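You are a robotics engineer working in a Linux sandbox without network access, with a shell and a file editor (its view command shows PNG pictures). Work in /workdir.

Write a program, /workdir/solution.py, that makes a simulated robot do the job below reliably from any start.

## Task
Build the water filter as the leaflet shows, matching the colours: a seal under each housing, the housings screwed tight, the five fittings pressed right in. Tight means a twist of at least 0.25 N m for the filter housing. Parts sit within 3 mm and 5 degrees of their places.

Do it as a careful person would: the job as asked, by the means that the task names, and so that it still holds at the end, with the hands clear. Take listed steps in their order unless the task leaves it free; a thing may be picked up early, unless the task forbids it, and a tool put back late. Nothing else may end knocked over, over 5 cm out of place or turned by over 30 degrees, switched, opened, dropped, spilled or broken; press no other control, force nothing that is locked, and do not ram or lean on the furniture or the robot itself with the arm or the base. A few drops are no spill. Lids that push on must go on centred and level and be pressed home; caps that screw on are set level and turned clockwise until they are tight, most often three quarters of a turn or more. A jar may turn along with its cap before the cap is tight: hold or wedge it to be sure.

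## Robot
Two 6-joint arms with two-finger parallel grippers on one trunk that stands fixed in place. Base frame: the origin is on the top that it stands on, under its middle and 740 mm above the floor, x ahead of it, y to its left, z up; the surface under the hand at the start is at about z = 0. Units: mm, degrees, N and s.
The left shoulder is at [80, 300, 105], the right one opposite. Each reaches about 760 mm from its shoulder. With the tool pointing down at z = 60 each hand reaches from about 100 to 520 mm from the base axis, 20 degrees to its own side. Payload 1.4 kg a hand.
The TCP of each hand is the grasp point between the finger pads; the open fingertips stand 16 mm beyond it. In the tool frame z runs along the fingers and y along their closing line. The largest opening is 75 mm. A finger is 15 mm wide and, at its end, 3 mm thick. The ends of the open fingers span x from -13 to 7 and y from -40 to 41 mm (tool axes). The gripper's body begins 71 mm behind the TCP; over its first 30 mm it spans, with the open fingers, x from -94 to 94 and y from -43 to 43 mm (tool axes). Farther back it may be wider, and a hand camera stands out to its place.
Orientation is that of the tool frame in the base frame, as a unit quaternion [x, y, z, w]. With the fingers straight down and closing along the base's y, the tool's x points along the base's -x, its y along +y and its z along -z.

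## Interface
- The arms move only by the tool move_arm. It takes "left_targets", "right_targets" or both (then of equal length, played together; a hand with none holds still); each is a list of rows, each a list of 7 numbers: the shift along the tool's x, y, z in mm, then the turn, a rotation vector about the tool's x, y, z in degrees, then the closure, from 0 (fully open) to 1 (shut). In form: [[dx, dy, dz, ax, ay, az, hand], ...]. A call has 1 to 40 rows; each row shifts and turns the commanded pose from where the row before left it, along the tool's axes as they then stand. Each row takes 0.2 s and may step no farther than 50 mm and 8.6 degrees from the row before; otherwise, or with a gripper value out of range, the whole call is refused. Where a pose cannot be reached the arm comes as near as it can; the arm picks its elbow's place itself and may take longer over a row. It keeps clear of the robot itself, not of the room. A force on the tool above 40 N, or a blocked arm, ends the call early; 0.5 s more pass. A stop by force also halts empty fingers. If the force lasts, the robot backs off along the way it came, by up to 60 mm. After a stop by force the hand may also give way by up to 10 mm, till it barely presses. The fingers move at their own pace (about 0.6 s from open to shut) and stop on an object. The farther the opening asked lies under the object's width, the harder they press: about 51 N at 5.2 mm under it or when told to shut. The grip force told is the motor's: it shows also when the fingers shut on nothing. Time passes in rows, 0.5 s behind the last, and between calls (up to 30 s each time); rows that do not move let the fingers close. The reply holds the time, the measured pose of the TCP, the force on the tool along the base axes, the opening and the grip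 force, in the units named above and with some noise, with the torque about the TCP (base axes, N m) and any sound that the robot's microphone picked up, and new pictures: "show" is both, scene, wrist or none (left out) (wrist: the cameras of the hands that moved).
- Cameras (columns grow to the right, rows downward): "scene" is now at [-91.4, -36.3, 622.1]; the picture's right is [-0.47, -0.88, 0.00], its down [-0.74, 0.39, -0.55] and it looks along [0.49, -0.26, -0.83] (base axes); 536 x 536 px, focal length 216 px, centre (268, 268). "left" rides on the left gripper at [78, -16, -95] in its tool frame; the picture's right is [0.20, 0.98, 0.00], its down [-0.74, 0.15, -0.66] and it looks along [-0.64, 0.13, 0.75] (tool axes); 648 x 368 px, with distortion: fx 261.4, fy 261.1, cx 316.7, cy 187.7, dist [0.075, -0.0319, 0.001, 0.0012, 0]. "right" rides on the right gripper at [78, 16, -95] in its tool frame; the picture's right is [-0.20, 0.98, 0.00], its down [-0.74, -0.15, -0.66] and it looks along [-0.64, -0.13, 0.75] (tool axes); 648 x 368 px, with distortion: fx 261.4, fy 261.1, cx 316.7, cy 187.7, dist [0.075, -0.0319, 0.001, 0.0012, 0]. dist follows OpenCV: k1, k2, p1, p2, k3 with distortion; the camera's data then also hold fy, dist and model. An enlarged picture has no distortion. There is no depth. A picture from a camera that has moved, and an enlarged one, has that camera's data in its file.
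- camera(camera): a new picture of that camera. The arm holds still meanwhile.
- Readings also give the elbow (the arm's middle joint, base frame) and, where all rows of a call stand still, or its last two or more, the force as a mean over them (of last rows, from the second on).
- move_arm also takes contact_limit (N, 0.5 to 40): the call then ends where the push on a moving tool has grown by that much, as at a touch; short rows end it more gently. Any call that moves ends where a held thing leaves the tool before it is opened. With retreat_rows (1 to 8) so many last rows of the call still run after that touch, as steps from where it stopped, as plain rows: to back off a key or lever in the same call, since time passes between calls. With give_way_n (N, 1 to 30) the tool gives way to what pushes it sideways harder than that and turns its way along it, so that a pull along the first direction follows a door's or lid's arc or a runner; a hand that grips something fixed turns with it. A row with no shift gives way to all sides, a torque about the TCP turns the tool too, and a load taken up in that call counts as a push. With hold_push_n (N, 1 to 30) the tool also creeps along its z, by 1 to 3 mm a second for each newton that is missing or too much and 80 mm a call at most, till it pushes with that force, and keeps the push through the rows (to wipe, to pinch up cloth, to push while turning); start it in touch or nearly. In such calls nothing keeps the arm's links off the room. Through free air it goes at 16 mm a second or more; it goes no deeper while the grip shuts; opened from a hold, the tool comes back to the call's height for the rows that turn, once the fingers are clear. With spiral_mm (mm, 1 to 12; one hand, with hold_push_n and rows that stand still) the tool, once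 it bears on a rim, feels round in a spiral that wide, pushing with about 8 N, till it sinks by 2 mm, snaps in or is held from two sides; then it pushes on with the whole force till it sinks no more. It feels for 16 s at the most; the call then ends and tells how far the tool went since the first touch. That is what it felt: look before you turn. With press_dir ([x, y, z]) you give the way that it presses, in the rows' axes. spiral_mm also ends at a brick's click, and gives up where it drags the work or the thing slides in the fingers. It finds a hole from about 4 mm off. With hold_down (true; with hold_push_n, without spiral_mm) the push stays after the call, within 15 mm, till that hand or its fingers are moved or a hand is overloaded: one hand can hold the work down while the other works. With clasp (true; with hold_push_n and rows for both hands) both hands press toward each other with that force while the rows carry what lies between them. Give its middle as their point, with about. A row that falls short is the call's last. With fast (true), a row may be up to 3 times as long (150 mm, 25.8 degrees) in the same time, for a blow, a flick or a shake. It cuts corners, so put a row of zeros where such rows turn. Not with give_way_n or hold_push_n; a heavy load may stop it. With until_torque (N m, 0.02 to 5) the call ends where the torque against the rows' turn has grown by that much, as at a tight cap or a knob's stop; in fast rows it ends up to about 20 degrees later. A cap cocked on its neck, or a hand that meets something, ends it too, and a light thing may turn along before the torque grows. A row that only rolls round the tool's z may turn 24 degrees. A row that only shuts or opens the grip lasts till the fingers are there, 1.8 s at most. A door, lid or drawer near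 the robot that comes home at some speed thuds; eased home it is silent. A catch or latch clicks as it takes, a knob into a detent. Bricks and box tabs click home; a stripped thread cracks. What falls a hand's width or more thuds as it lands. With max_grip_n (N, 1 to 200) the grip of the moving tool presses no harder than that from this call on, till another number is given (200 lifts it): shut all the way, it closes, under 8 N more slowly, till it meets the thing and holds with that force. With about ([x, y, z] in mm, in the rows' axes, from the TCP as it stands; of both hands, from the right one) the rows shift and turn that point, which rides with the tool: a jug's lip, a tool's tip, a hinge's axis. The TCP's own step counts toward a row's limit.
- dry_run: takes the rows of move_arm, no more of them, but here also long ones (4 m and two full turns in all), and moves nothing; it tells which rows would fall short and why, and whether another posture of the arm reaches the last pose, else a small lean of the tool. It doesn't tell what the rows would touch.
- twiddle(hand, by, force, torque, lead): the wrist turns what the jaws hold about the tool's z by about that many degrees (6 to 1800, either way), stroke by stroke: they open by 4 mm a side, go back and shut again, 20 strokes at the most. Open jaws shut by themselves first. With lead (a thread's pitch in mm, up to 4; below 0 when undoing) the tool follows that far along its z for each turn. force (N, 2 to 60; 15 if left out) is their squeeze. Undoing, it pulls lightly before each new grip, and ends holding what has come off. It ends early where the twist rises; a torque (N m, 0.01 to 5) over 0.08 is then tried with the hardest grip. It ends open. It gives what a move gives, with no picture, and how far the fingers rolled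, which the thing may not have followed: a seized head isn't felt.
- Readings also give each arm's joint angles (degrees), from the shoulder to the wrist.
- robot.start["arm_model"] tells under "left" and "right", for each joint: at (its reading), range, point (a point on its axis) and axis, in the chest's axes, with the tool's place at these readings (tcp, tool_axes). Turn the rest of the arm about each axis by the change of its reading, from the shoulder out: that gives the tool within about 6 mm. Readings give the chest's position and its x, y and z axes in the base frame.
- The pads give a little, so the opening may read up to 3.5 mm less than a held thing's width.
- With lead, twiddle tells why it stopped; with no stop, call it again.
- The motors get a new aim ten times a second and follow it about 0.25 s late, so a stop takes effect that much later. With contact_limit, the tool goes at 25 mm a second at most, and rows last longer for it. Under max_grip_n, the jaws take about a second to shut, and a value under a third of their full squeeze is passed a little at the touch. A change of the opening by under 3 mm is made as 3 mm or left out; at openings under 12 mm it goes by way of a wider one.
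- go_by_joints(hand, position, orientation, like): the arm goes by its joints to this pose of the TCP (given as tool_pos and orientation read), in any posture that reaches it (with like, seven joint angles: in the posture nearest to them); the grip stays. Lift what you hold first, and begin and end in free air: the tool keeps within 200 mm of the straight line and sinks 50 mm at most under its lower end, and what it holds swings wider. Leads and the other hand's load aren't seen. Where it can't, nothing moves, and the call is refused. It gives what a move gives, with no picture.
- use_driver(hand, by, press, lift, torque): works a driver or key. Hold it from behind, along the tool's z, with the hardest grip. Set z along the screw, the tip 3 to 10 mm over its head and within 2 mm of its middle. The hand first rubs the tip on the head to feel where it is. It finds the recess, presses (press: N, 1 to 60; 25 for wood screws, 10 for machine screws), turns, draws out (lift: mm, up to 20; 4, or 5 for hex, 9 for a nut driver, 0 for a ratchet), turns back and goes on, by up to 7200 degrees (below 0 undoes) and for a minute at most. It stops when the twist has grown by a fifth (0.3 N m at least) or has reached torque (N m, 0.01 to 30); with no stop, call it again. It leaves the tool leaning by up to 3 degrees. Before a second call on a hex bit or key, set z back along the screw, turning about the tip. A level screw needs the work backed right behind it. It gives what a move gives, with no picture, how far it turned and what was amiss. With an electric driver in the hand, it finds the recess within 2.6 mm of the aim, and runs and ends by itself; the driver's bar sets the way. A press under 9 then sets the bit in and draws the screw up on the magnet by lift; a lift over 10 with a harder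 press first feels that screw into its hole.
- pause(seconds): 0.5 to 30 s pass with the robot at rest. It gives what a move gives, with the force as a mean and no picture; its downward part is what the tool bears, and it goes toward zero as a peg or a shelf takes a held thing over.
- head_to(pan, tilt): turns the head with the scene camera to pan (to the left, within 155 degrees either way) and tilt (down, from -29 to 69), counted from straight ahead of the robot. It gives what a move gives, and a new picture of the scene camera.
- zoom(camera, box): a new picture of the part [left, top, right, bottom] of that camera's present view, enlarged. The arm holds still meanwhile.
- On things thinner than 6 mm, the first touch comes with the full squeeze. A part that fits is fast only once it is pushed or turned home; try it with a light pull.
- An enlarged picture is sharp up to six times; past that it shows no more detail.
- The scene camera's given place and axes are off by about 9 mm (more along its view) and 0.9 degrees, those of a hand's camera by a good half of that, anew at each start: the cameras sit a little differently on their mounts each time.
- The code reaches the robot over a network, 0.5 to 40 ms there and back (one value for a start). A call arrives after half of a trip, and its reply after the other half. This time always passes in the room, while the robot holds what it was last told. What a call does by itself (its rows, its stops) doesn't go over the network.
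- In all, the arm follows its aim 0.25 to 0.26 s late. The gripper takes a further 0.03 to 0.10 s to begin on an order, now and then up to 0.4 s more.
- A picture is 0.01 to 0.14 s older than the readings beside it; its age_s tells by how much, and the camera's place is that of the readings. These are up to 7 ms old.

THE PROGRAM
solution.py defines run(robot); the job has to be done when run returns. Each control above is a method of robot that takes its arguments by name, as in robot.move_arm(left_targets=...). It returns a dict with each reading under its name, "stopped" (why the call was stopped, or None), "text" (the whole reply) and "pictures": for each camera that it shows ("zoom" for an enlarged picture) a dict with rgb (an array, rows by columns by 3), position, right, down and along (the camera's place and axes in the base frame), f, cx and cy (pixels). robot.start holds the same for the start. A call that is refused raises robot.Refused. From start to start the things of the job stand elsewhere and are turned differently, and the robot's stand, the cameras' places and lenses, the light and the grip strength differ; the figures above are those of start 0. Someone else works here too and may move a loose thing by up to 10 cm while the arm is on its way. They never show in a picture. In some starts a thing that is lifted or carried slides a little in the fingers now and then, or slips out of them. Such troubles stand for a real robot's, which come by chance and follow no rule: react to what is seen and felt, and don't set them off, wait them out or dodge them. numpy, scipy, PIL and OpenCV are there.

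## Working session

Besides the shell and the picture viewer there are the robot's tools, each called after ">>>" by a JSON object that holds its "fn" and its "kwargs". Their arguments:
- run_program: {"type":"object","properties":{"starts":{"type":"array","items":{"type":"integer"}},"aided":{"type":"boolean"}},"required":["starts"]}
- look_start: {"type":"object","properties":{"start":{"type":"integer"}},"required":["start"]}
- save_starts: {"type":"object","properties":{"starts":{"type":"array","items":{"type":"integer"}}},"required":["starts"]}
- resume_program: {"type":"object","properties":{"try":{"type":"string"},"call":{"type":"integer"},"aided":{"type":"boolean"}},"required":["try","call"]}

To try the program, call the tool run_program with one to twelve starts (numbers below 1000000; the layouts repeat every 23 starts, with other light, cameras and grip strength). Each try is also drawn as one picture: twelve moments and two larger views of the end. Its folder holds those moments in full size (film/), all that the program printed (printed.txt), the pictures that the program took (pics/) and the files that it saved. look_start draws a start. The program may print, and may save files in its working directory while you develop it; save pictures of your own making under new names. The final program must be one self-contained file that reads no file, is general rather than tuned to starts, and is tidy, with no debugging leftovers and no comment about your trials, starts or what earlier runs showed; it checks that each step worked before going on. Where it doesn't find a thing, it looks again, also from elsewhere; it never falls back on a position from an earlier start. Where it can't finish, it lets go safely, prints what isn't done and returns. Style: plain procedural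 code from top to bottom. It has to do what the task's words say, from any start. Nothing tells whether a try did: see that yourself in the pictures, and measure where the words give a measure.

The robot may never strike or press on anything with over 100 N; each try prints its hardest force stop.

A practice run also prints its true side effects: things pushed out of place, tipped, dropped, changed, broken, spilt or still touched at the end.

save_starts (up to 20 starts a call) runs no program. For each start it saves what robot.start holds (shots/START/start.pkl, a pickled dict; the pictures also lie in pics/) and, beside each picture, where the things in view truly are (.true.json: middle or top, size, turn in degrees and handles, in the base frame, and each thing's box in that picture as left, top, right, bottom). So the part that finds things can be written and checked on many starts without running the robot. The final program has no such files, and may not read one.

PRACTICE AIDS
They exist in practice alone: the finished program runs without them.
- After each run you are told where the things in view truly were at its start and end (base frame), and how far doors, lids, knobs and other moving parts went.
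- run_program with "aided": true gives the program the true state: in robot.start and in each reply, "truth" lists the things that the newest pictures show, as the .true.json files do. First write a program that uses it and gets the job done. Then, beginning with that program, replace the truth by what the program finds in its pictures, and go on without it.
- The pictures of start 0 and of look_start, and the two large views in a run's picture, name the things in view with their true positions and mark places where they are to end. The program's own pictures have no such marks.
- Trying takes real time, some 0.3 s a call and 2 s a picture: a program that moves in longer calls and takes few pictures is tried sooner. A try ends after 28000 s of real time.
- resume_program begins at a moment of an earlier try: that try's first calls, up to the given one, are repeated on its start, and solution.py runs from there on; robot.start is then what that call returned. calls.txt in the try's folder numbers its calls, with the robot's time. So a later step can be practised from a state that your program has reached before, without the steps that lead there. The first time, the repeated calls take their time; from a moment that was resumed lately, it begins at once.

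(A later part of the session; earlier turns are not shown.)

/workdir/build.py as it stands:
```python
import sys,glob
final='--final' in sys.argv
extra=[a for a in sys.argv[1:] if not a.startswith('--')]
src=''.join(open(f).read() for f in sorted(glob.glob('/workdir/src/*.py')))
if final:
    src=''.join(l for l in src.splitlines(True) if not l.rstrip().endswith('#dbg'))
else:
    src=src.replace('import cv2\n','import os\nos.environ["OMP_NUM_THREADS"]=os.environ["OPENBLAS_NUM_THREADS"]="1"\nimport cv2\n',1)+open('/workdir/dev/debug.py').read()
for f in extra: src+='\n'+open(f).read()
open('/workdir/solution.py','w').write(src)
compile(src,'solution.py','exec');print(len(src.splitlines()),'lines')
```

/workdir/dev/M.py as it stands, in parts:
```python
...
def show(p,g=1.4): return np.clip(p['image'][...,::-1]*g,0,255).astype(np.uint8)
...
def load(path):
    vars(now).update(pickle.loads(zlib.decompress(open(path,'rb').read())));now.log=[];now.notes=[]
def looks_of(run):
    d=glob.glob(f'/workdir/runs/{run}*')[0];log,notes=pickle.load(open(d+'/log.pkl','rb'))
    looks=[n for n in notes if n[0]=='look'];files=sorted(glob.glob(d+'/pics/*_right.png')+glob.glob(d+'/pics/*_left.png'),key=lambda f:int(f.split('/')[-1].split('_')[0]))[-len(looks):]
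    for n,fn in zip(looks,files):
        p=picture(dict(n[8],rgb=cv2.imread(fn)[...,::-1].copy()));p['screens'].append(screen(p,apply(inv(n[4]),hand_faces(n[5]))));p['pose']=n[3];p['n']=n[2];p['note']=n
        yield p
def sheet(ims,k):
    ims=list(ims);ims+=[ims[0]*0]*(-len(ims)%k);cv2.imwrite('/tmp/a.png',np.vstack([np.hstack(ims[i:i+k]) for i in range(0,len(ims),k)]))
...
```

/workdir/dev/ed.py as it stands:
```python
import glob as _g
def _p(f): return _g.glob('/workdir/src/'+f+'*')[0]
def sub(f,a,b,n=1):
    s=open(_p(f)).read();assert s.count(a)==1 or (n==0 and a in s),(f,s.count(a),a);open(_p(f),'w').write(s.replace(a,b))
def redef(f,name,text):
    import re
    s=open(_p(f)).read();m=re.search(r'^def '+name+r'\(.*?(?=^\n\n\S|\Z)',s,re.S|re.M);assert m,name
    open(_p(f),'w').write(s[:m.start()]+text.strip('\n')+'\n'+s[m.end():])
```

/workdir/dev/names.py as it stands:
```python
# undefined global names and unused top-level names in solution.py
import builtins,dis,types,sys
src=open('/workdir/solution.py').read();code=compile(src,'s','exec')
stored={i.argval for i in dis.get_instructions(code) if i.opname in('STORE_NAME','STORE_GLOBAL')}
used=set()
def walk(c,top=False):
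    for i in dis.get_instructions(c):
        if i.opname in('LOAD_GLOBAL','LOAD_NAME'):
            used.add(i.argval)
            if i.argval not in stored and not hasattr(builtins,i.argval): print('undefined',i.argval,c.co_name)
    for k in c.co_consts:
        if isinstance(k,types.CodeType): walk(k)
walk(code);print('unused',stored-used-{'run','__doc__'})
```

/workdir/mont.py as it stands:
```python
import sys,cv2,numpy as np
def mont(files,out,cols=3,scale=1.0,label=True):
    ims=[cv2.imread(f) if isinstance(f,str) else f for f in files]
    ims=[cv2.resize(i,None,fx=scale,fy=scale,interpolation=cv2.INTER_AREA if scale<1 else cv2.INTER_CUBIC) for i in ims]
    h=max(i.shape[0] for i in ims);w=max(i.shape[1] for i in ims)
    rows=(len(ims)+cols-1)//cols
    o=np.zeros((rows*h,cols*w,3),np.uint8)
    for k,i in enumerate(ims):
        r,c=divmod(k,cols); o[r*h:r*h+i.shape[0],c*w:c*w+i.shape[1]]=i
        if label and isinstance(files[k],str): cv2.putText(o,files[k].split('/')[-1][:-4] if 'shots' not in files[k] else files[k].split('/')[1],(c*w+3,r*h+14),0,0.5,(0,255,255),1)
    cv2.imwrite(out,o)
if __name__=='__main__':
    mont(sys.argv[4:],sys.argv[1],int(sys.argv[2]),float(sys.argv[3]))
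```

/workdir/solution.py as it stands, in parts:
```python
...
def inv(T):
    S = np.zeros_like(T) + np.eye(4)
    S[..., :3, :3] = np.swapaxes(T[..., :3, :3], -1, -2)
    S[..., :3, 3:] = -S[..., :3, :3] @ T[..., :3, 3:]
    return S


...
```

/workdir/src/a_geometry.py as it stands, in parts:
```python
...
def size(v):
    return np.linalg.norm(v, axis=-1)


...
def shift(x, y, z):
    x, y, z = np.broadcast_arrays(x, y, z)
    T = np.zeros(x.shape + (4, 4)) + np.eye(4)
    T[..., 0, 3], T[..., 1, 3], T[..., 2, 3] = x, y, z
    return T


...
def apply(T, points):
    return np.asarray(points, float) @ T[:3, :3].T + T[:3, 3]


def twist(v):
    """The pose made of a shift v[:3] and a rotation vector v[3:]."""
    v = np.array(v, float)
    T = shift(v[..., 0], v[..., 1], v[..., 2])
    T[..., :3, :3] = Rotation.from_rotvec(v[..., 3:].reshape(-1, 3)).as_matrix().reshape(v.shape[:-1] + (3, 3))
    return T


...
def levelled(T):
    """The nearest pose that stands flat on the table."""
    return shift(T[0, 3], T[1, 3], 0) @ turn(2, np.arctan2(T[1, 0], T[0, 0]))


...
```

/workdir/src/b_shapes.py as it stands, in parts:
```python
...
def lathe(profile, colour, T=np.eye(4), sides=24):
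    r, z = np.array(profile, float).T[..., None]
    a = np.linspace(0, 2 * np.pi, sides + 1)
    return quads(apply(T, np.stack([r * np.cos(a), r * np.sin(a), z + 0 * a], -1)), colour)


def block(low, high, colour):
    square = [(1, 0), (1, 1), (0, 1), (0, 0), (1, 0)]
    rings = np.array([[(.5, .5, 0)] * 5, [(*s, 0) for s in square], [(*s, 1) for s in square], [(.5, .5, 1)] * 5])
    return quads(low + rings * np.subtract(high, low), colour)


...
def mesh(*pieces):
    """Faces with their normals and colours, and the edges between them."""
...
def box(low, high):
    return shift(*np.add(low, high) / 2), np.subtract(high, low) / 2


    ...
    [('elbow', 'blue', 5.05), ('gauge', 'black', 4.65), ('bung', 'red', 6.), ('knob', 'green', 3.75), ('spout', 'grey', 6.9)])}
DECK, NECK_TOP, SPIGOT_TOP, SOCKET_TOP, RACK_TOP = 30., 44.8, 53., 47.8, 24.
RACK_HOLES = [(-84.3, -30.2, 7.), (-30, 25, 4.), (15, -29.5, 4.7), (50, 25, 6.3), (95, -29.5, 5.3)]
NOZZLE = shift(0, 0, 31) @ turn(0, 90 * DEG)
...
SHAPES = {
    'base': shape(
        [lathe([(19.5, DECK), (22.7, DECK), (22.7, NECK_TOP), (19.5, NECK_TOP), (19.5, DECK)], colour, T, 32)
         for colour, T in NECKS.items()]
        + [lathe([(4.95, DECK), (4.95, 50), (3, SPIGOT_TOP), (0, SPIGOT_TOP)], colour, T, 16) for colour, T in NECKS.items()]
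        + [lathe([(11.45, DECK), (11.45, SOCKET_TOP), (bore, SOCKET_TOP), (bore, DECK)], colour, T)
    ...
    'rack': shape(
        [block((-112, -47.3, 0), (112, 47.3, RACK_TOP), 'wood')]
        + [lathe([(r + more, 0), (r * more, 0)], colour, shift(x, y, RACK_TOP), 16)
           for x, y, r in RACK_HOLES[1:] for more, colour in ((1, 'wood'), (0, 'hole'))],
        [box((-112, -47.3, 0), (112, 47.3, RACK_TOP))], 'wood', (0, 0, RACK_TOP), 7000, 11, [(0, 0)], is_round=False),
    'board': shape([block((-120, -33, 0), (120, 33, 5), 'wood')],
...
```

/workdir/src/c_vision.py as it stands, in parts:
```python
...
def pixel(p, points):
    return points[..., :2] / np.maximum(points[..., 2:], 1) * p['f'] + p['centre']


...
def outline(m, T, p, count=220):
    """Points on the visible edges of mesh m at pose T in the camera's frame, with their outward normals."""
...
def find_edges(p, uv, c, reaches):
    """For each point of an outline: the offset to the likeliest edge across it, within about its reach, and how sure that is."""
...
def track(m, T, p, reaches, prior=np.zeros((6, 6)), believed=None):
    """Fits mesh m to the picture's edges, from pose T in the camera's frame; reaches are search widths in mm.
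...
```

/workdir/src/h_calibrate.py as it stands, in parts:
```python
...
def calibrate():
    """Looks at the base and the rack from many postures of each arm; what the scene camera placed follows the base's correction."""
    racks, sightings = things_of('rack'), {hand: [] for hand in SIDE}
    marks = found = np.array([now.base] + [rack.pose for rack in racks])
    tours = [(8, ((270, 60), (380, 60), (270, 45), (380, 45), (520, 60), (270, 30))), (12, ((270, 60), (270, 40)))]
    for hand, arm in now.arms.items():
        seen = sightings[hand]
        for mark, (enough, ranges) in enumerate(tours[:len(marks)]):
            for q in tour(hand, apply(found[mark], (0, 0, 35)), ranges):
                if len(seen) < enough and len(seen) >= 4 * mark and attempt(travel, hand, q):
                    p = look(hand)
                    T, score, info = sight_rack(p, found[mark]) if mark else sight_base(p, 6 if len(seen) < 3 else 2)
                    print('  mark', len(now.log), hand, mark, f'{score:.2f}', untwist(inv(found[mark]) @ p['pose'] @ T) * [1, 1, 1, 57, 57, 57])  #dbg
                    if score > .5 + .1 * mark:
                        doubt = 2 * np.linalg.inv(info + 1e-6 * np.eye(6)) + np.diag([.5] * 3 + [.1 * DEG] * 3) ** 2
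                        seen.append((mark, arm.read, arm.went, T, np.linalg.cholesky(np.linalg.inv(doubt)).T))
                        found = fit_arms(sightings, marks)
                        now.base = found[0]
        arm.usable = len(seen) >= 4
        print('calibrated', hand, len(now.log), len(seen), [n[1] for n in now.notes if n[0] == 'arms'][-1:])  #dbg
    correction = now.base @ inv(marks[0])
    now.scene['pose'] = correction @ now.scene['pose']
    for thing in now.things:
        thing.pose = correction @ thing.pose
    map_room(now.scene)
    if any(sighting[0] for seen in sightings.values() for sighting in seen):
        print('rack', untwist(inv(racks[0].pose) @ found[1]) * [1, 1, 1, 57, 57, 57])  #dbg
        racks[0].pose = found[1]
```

```bash
cd /workdir && cat dev/zoomfit.py; cat dev/M.py; python - <<'EOF'
import json,glob
for f in glob.glob('/workdir/shots/0/pics/*scene*.true.json')[:1]:
    d=json.load(open(f))
    for t in (d if isinstance(d,list) else d['things'] if 'things' in d else d.values()):
        if 'block' in str(t) or 'base' in str(t) or 'board' in str(t): print(t)
EOF
```

```text
# usage: zoomfit.py RUN:n,n ... : hand pictures enlarged round the held thing's foot; top row plain, below with fits
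exec(open('/workdir/dev/M.py').read())
A,B=[],[];W=int(sys.argv[1])
for a in sys.argv[2:]:
    run,ns=a.split(':');ns=[int(n) for n in ns.split(',')]
    d=glob.glob(f'/workdir/runs/{run}*')[0];log,notes=pickle.load(open(d+'/log.pkl','rb'))
    looks=[n for n in notes if n[0]=='look'];files=sorted(glob.glob(d+'/pics/*_right.png')+glob.glob(d+'/pics/*_left.png'),key=lambda f:int(f.split('/')[-1].split('_')[0]))[-len(looks):]
    for want in ns:
        n,fn=min(zip(looks,files),key=lambda x:abs(x[0][2]-want))
        h,i=n[1:3];p=picture(dict(n[8],rgb=cv2.imread(fn)[...,::-1].copy()))
        fits=[f for f in notes if f[0]=='fit' and f[1]==i];f=[f for f in fits if f[2]!='base'][0]
        c=pixel(p,apply(f[3],(0,0,15)));z=320/W;M=np.array([[z,0,160-z*c[0]],[0,z,160-z*c[1]]])
        im=cv2.warpAffine(show(p,1.3),M,(320,320),flags=cv2.INTER_CUBIC);cv2.putText(im,f'{run[-2:]}:{i} {f[4]:.2f}',(5,20),0,.6,(0,0,255),2);A.append(im.copy())
        for f in fits:
            for u in pixel(p,apply(f[3],outline(SHAPES[f[2]],f[3],p,900)['points'])): cv2.circle(im,tuple(np.round(M@np.r_[u,1]).astype(int).tolist()),1,(0,255,0) if f[2]=='base' else (0,255,255),-1)
        B.append(im)
sheet(A+B,len(A))
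import sys,zlib,traceback,glob,pickle,time,json;sys.path.insert(0,'/workdir')
for _f in sorted(glob.glob('/workdir/src/*.py')): exec(compile(open(_f).read(),_f,'exec'))
from mont import mont
np.set_printoptions(precision=2,suppress=True,linewidth=200)
def runlog(d): return pickle.load(open(d+'/log.pkl','rb'))
def runpic(d,L,i,cam):
    p=dict(L[i][2]['pictures'][cam]);f=f'{d}/pics/{i:03d}_{cam}.png';p['rgb']=cv2.imread(f)[...,::-1].copy();return p
def old_survey(d):
    L=runlog(d);sc=runpic(d,L,2,'scene');n=[i for i,l in enumerate(L) if l[0]=='camera'][0]
    big=cv2.resize(sc['rgb'],None,fx=4,fy=4,interpolation=cv2.INTER_CUBIC)
    for i in range(3,n):
        u,v=L[i][1]['box'][:2];t=runpic(d,L,i,'zoom')['rgb'];o=big[4*v:4*v+536,4*u:4*u+536];o[:]=np.clip(t*(o.mean((0,1))/t.mean((0,1))),0,255)
    b=np.array([L[i][1]['box'] for i in range(3,n)])*4;u,v=b[:,:2].min(0);U,V=b[:,2:].max(0)
    return dict(sc,rgb=big[v:V,u:U].copy(),f=sc['f']*4,cx=sc['cx']*4-u,cy=sc['cy']*4-v),L[n][2]['truth']
SURV=sorted(glob.glob('/workdir/runs/00[89]_start*'))
KIND={'filter base':'base','seal ring':'seal','sediment cartridge':'yellow','carbon cartridge':'black','resin cartridge':'orange','filter housing':'housing','inlet elbow':'elbow','pressure gauge':'gauge','drain bung':'bung','tap knob':'knob','swan spout':'spout'}
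def show(p,g=1.4): return np.clip(p['image'][...,::-1]*g,0,255).astype(np.uint8)
def paint(im,p,m,Tc,col=(0,255,255),z=1,screens=()):
    c=outline(m,Tc,p,600)
    for u in (pixel(p,apply(Tc,c['points']))+.5)*z-.5: cv2.circle(im,tuple(np.round(u).astype(int).tolist()),1 if z>1 else 0,col,-1)
def crop(p,m,Tc,n=260,screens=(),pad=1.4):
    uv=pixel(p,apply(Tc,m['faces'].reshape(-1,3)));w=min(np.ptp(uv,axis=0).max()*pad,700);c=(uv.min(0)+uv.max(0))/2;z=n/w
    A=np.array([[z,0,n/2-z*c[0]],[0,z,n/2-z*c[1]]]);im=cv2.warpAffine(show(p),A,(n,n),flags=cv2.INTER_CUBIC)
    for u in pixel(p,apply(Tc,outline(m,Tc,p,150)['points'])): cv2.circle(im,tuple(np.round(A@np.r_[u,1]).astype(int).tolist()),1,(0,255,255),-1)
    return im
PAL=np.array([(150,120,90),(255,255,255),(0,0,0),(0,0,220),(0,130,255),(0,230,230),(90,150,190),(0,170,0),(255,50,0),(255,200,120)],np.uint8)
def load(path):
    vars(now).update(pickle.loads(zlib.decompress(open(path,'rb').read())));now.log=[];now.notes=[]
def looks_of(run):
    d=glob.glob(f'/workdir/runs/{run}*')[0];log,notes=pickle.load(open(d+'/log.pkl','rb'))
    looks=[n for n in notes if n[0]=='look'];files=sorted(glob.glob(d+'/pics/*_right.png')+glob.glob(d+'/pics/*_left.png'),key=lambda f:int(f.split('/')[-1].split('_')[0]))[-len(looks):]
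    for n,fn in zip(looks,files):
        p=picture(dict(n[8],rgb=cv2.imread(fn)[...,::-1].copy()));p['screens'].append(screen(p,apply(inv(n[4]),hand_faces(n[5]))));p['pose']=n[3];p['n']=n[2];p['note']=n
        yield p
def sheet(ims,k):
    ims=list(ims);ims+=[ims[0]*0]*(-len(ims)%k);cv2.imwrite('/tmp/a.png',np.vstack([np.hstack(ims[i:i+k]) for i in range(0,len(ims),k)]))
def checkpoint(name=''): pass
def states(d): return sorted(glob.glob(d+'/state_*.pkl'),key=lambda f:int(f.split('_')[-1][:-4]))
def state_before(d,n):
    fs=states(d);ok=[f for f in fs if int(f.split('_')[-1][:-4])<=n];load(ok[-1] if ok else fs[0]);return (ok or fs)[-1 if ok else 0]
def at(run,n):
    d=glob.glob('/workdir/runs/'+run+'*')[0];f=state_before(d,n)
    log,notes=pickle.load(open(d+'/log.pkl','rb'))
    for l in log[max(0,n-40):n]:
        if l: take_readings(l[2])
    for t in now.things: vars(t).setdefault('doubtful',False);vars(t).setdefault('relays',0)
    for a in now.arms.values(): vars(a).setdefault('width',a.opening)
    vars(now).setdefault('failures',[]);now.log=[None]*n
    return f
def prepared_n(run):
    d=glob.glob('/workdir/runs/'+run+'*')[0]
    return [int(l.split()[1]) for l in open(d+'/trace.txt') if l.startswith('==') and 'prepared' in l][0]
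def at_clean(run,n):
    """the state before call n, with the room map as it was when the job was prepared"""
    at(run,prepared_n(run));map_room(now.scene);keep={k:getattr(now,k) for k in ('fields','unseen','wall','scene')}
    f=at(run,n);vars(now).update(keep);now.failures=[]
    for t in now.things: t.trouble=dict.fromkeys(SIDE,0)
    return f
def last_fit(run,n,kind):
    d=glob.glob('/workdir/runs/'+run+'*')[0];log,notes=pickle.load(open(d+'/log.pkl','rb'))
    f=[x for x in notes if x[0]=='fit' and x[2]==kind and x[1]<=n][-1];l=[x for x in notes if x[0]=='look' and x[2]==f[1]][0]
    return l[3]@f[3]
def tell(plan): 
    print('   plan',plan and (round(plan.cost,1),plan.hand,'relay'*(plan.place is not None),'odd'*plan.grasp.odd,inv(plan.grasp.tool)[:3,2],inv(plan.grasp.tool)[:3,3]))
def mounted_till(run,kind):
    """the prepared state with everything before this kind mounted; gives its seat"""
    at_clean(run,prepared_n(run));plan_job()
    for seat in now.seats:
        if seat.kind==kind: return seat
        loose=[t for t in things_of(seat.kind) if not t.seat]
        th=loose[0] if loose else SimpleNamespace(kind=seat.kind,trouble=dict.fromkeys(SIDE,0),doubtful=False,relays=0)
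        if not loose: now.things.append(th)
        th.seat=seat;seat.thing=th;th.pose=now.base@seat.pose@shift(0,0,5*(seat.kind=='housing'))
ALL=[d.split('/')[-1] for d in sorted(glob.glob('/workdir/runs/04[35]_*')) if any('prepared' in l for l in open(d+'/trace.txt'))]
def angle_between(a, b): return np.arccos(np.clip((a * b).sum(-1), -1, 1))
{'name': 'filter base', 'centre': [293.0, -329.0, 27.0], 'size': [270.0, 136.0, 53.0], 'yaw': -89.0, 'tilt': 0, 'foot_top_z': [0.0, 53.0], 'box': [248, 226, 309, 282]}
```

```bash
cd /workdir && cat > dev/rackview.py <<'EOF'
exec(open('/workdir/dev/M.py').read())
ims=[]
for run,ns in (('047_start35',(33,38)),('047_start43',(36,38))):
    d=glob.glob(f'/workdir/runs/{run}*')[0];log,notes=pickle.load(open(d+'/log.pkl','rb'))
    for p in looks_of(run):
        if p['n'] in ns:
            f=[f for f in notes if f[0]=='fit' and f[1]==p['n'] and f[2]=='rack'][0]
            uv=pixel(p,apply(f[3],SHAPES['rack']['faces'].reshape(-1,3)));c=(uv.min(0)+uv.max(0))/2;z=min(780/np.ptp(uv[:,0]),480/np.ptp(uv[:,1]))*.92
            A=np.array([[z,0,390-z*c[0]],[0,z,240-z*c[1]]]);im=cv2.warpAffine(show(p,1.2),A,(780,480),flags=cv2.INTER_CUBIC)
            for u in pixel(p,apply(f[3],outline(SHAPES['rack'],f[3],p,150)['points'])): cv2.circle(im,tuple(np.round(A@np.r_[u,1]).astype(int).tolist()),1,(0,0,255),-1)
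            ims.append(im)
sheet(ims,2)
EOF
python dev/rackview.py; grep -h -A8 "fittings block" shots/*/pics/*.true.json | head -30 | tr -d ' \n' | cut -c1-600
```

```text
(no output)
```

View /tmp/a.png

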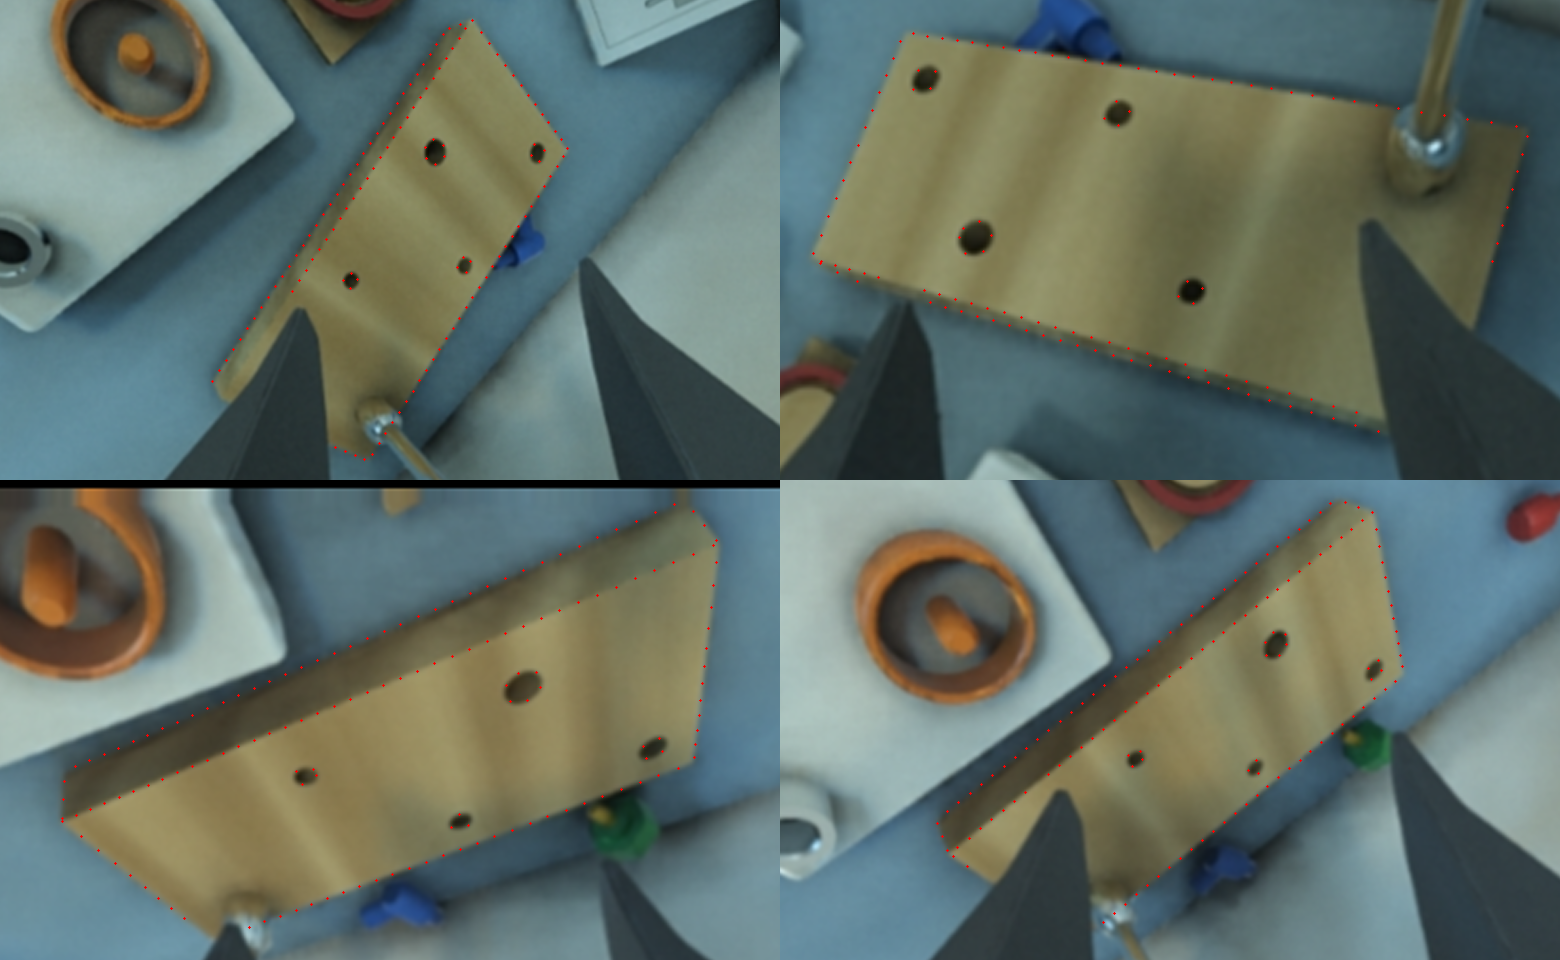

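```bash
cd /workdir && cat > dev/rackfit.py <<'EOF'
exec(open('/workdir/dev/M.py').read())
obs=[];shown=False
for run in ('047_start35','047_start37','047_start41','047_start43'):
    d=glob.glob(f'/workdir/runs/{run}*')[0];log,notes=pickle.load(open(d+'/log.pkl','rb'))
    for l in log:
        for t in l[2].get('truth') or []:
            if 'block' in t['name'] and not shown: print(t);shown=True
    for p in looks_of(run):
        f=[f for f in notes if f[0]=='fit' and f[1]==p['n'] and f[2]=='rack']
        if f and f[0][4]>.6: obs.append((p,f[0][3]))
print(len(obs))
def model(v):
    holes=[(x+v[3+2*k],y+v[4+2*k],r) for k,(x,y,r) in enumerate(RACK_HOLES[1:])]
    return dict(SHAPES['rack'],**mesh(block((-112,-47.3-v[0],v[1]),(112,47.3+v[0],RACK_TOP),'wood'),*[lathe([(r+more,0),(r*more,0)],c,shift(x,y,RACK_TOP),16) for x,y,r in holes for more,c in ((1,'wood'),(0,'hole'))]))
v=np.zeros(11);Ts=[T for p,T in obs]
for it in range(4):
    m=model(v);data=[]
    for k,(p,_) in enumerate(obs):
        Ts[k],s,_=track(m,Ts[k],p,[3,2,1.5,1]);c=outline(m,Ts[k],p,400);at_=apply(Ts[k],c['points'])
        off,sure=find_edges(p,pixel(p,at_),c,np.maximum(1.5*p['f']/at_[:,2],2))
        P=c['points'];D=np.zeros((len(P),3,11));hole=np.array([np.argmin([size(q[:2]-(x,y)) for x,y,r in RACK_HOLES[1:]]) for q in P]);ish=(abs(P[:,0])<108)&(abs(P[:,1])<44)
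        D[~ish,1,0]=P[~ish,1]/47.3;D[~ish,2,1]=1-P[~ish,2]/24
        for j in range(4): D[ish&(hole==j),0,3+2*j]=1;D[ish&(hole==j),1,4+2*j]=1
        D[~ish,0,2]=0
        data.append((p,P,c['normal'],(pixel(p,at_)*c['normal']).sum(1)+off,sure,D))
    def res(x):
        out=[x[:11]*.05]
        for k,(p,P,n,t,sure,D) in enumerate(data):
            out.append(((pixel(p,apply(Ts[k]@twist(x[12+6*k:18+6*k]*[1,1,1,.01,.01,.01]),P+D@x[:11]))*n).sum(1)-t+x[11])*sure)
        return np.concatenate(out)
    r=least_squares(res,np.zeros(12+6*len(obs)),loss='cauchy',f_scale=.5,max_nfev=8);v=v+r.x[:11];print(r.cost,v,r.x[11])
    Ts=[T@twist(r.x[12+6*k:18+6*k]*[1,1,1,.01,.01,.01]) for k,T in enumerate(Ts)]
for (p,T0),T in zip(obs,Ts): print(p['n'],apply(inv(T),[0,0,0]).round(),(p['pose']@T0)[2,:2]*57,(p['pose']@T)[2,:2]*57,(p['pose']@T0)[2,3].round(1),(p['pose']@T)[2,3].round(1))
EOF
python dev/rackfit.py
```

```text
{'name': 'fittings block', 'centre': [363.0, -379.0, 12.0], 'size': [96.0, 224.0, 23.0], 'yaw': -78.0, 'tilt': 0, 'foot_top_z': [0.0, 23.0]}
27
185.51448018939988 [ 0.68  1.34  0.    0.01 -0.08 -0.08 -0.44  0.01 -0.07 -0.13 -0.39] -0.0052901633631947855
180.56694995295973 [ 0.7   1.37  0.   -0.04 -0.06 -0.11 -0.46  0.   -0.06 -0.12 -0.44] 0.015521178254324771
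173.98086467424037 [ 0.7   1.36  0.   -0.04 -0.06 -0.11 -0.46  0.01 -0.06 -0.12 -0.43] 0.014485472966560203
175.42276343693007 [ 0.7   1.37  0.   -0.04 -0.06 -0.11 -0.46  0.   -0.05 -0.13 -0.44] 0.01623718982301809
31 [-125.   41.  228.] [-0.92 -0.26] [-0.6  -0.42] 2.1 -0.9
33 [-43. 136. 259.] [-0.54 -1.25] [-0.41 -0.41] -0.6 -1.6
35 [107.  79. 168.] [-0.53 -1.11] [-0.61 -0.28] -1.7 -2.4
38 [-100.   90.  263.] [-0.76 -1.12] [-0.25 -0.18] -0.4 -1.7
57 [  5. 195. 224.] [-0.53 -0.89] [-0.57 -0.08] -0.4 -0.4
30 [-117.   39.  183.] [-0.89 -0.3 ] [-0.67 -0.24] -0.2 -2.4
32 [-46.  74. 284.] [-1.18 -0.96] [-0.8  -0.77] 1.6 -1.3
34 [-30. -27. 201.] [-0.35 -0.15] [-0.46 -0.23] -1.6 -1.5
36 [ -5. 118. 237.] [-0.2  -1.38] [-0.28 -0.36] -0.8 -1.3
55 [-98. 100. 255.] [-0.64 -1.35] [-0.2  -0.51] 0.1 -1.1
57 [-48. 189. 219.] [-0.53 -0.8 ] [-0.5  0. ] -0.7 -0.8
59 [ -3. 178. 212.] [-0.32 -1.05] [-0.28 -0.25] 0.5 0.5
61 [ -3. 178. 212.] [-0.37 -1.1 ] [-0.34 -0.26] 0.4 0.5
30 [-125.   48.  220.] [-0.68  0.05] [-1.03  6.06] 0.5 1.4
32 [-32. 104. 282.] [-0.8  -1.31] [-0.86 -0.4 ] -1.1 -2.3
34 [-149.    1.  195.] [-1.13 -0.06] [-0.42 -0.25] 1.5 -0.6
36 [ 58. 151. 164.] [-0.38 -0.69] [-0.34 -0.05] -1.1 -1.2
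55 [-146.   76.  236.] [-1.1  -0.77] [-0.51 -0.34] -2.2 -4.0
57 [-25. 190. 224.] [-0.42 -1.28] [-0.47 -0.6 ] 0.7 0.6
59 [ -9. 189. 210.] [-0.51 -1.15] [-0.47 -0.48] -0.4 -0.4
61 [ -9. 189. 211.] [-0.41 -1.35] [-0.35 -0.68] 2.0 1.9
32 [-126.   29.  229.] [-0.75 -0.21] [-0.31 -0.28] 2.0 -0.9
34 [  3.  96. 281.] [-0.77 -1.24] [-0.6  -0.74] 0.1 -2.3
36 [ 22. 193. 197.] [-0.46 -1.12] [-0.41 -0.35] -1.5 -1.4
38 [-33. 198. 223.] [-0.48 -1.16] [-0.47 -0.39] -1.2 -1.3
57 [-165.  118.  222.] [-1.01 -1.85] [-0.62 -1.49] -3.4 -5.2
61 [-110.  132.  220.] [-0.45 -0.93] [-0.22 -0.04] 0.5 -0.2
```

```bash
cd /workdir && cat > /tmp/e.py <<'EOF'
exec(open('/workdir/dev/ed.py').read())
sub('b','47.8, 24.','47.8, 23.')
sub('b','[(-84.3, -30.2, 7.), (-30, 25, 4.), (15, -29.5, 4.7), (50, 25, 6.3), (95, -29.5, 5.3)]','[(-84.3, -30.2, 7.), (-30, 25, 4.), (15, -30, 4.7), (50, 25, 6.3), (95, -30, 5.3)]')
sub('b','block((-112, -47.3, 0), (112, 47.3, RACK_TOP)','block((-112, -48, .3), (112, 48, RACK_TOP)')
sub('b','box((-112, -47.3, 0), (112, 47.3, RACK_TOP))','box((-112, -48, 0), (112, 48, RACK_TOP))')
sub('h','[rack.pose for rack in racks]','[levelled(rack.pose) for rack in racks]')
EOF
python /tmp/e.py; grep -n "RACK_TOP\|RACK_HOLES" src/*.py | cut -c1-170; grep -n "'board': shape" -A2 src/b_shapes.py;  python - <<'EOF'
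import pickle
log,notes=pickle.load(open('/workdir/runs/047_start35/log.pkl','rb'))
seen=set()
for l in log:
    for t in l[2].get('truth') or []:
        if t['name'] not in seen: seen.add(t['name']);print(t)
EOF
```

```text
src/b_shapes.py:129:DECK, NECK_TOP, SPIGOT_TOP, SOCKET_TOP, RACK_TOP = 30., 44.8, 53., 47.8, 23.
src/b_shapes.py:130:RACK_HOLES = [(-84.3, -30.2, 7.), (-30, 25, 4.), (15, -30, 4.7), (50, 25, 6.3), (95, -30, 5.3)]
src/b_shapes.py:147:        [block((-112, -48, .3), (112, 48, RACK_TOP), 'wood')]
src/b_shapes.py:148:        + [lathe([(r + more, 0), (r * more, 0)], colour, shift(x, y, RACK_TOP), 16)
src/b_shapes.py:149:           for x, y, r in RACK_HOLES[1:] for more, colour in ((1, 'wood'), (0, 'hole'))],
src/b_shapes.py:150:        [box((-112, -48, 0), (112, 48, RACK_TOP))], 'wood', (0, 0, RACK_TOP), 7000, 11, [(0, 0)], is_round=False),
src/g_survey.py:96:            hole = (T if score > .4 else rack.pose) @ shift(*RACK_HOLES[0][:2], 8)
src/k_handling.py:40:        print('  drawn', len(now.log), lean, f'{_:.2f}', apply(T, (*RACK_HOLES[0][:2], 0)))  #dbg
src/k_handling.py:41:        if apply(T, (*RACK_HOLES[0][:2], 0))[2] < 10:
151:    'board': shape([block((-120, -33, 0), (120, 33, 5), 'wood')],
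152-                   [box((-120, -33, 0), (120, 33, 5))] + [can(26, 0, 16, shift(x, 0, 0)) for x in (-87, 0, 87)],
153-                   'wood', (0, 0, 5), 3000, 11, [(0, 0)], is_round=False),
{'name': 'filter base', 'centre': [298.0, -150.0, 27.0], 'size': [270.0, 136.0, 53.0], 'yaw': -93.0, 'tilt': 0, 'foot_top_z': [0.0, 53.0]}
{'name': 'seal ring', 'centre': [426.0, -78.0, 19.0], 'size': [58.0, 58.0, 5.0], 'yaw': 90.0, 'tilt': 0, 'foot_top_z': [16.0, 21.0]}
{'name': 'sediment cartridge', 'centre': [506.0, 73.0, 48.0], 'size': [36.0, 36.0, 95.0], 'yaw': 111.0, 'tilt': 0, 'foot_top_z': [0.0, 95.0]}
{'name': 'carbon cartridge', 'centre': [265.0, 59.0, 48.0], 'size': [36.0, 36.0, 95.0], 'yaw': 130.0, 'tilt': 0, 'foot_top_z': [0.0, 95.0]}
{'name': 'resin cartridge', 'centre': [112.0, -155.0, 48.0], 'size': [36.0, 36.0, 95.0], 'yaw': 12.0, 'tilt': 0, 'foot_top_z': [0.0, 95.0]}
{'name': 'filter housing', 'centre': [126.0, -33.0, 28.0], 'size': [57.0, 57.0, 106.0], 'yaw': 165.0, 'tilt': 90, 'foot_top_z': [0.0, 57.0]}
{'name': 'inlet elbow', 'centre': [426.0, -429.0, 8.0], 'size': [18.0, 33.0, 41.0], 'yaw': 69.0, 'tilt': 90, 'foot_top_z': [-2.0, 19.0]}
{'name': 'pressure gauge', 'centre': [495.0, -274.0, 19.0], 'size': [34.0, 34.0, 37.0], 'yaw': -99.0, 'tilt': 0, 'foot_top_z': [0.0, 37.0]}
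{'name': 'drain bung', 'centre': [190.0, -197.0, 11.0], 'size': [21.0, 21.0, 32.0], 'yaw': 71.0, 'tilt': 90, 'foot_top_z': [0.0, 21.0]}
{'name': 'tap knob', 'centre': [503.0, -179.0, 15.0], 'size': [30.0, 30.0, 38.0], 'yaw': -128.0, 'tilt': 90, 'foot_top_z': [0.0, 30.0]}
{'name': 'spark plug', 'centre': [398.0, 292.0, 38.0], 'size': [15.0, 15.0, 60.0], 'yaw': 90.0, 'tilt': 0, 'foot_top_z': [8.0, 68.0]}
{'name': 'pilot nozzle', 'centre': [398.0, 250.0, 38.0], 'size': [15.0, 15.0, 60.0], 'yaw': 90.0, 'tilt': 0, 'foot_top_z': [8.0, 68.0]}
{'name': 'swan spout', 'centre': [256.0, -432.0, 75.0], 'size': [20.0, 75.0, 136.0], 'yaw': -78.0, 'tilt': 3, 'foot_top_z': [5.0, 145.0]}
{'name': 'seal board', 'centre': [426.0, -165.0, 9.0], 'size': [240.0, 64.0, 18.0], 'yaw': -90.0, 'tilt': 0, 'foot_top_z': [0.0, 19.0]}
{'name': 'fittings block', 'centre': [363.0, -379.0, 12.0], 'size': [96.0, 224.0, 23.0], 'yaw': -78.0, 'tilt': 0, 'foot_top_z': [0.0, 23.0]}
```

```bash
cd /workdir && sed -i 's/block((-120, -33, 0), (120, 33, 5)/block((-120, -32, 0), (120, 32, 5)/' src/b_shapes.py && python build.py && python dev/names.py && rm -rf src_045 && cp -r src src_048
```

```text
2430 lines
unused {'restore'}
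```

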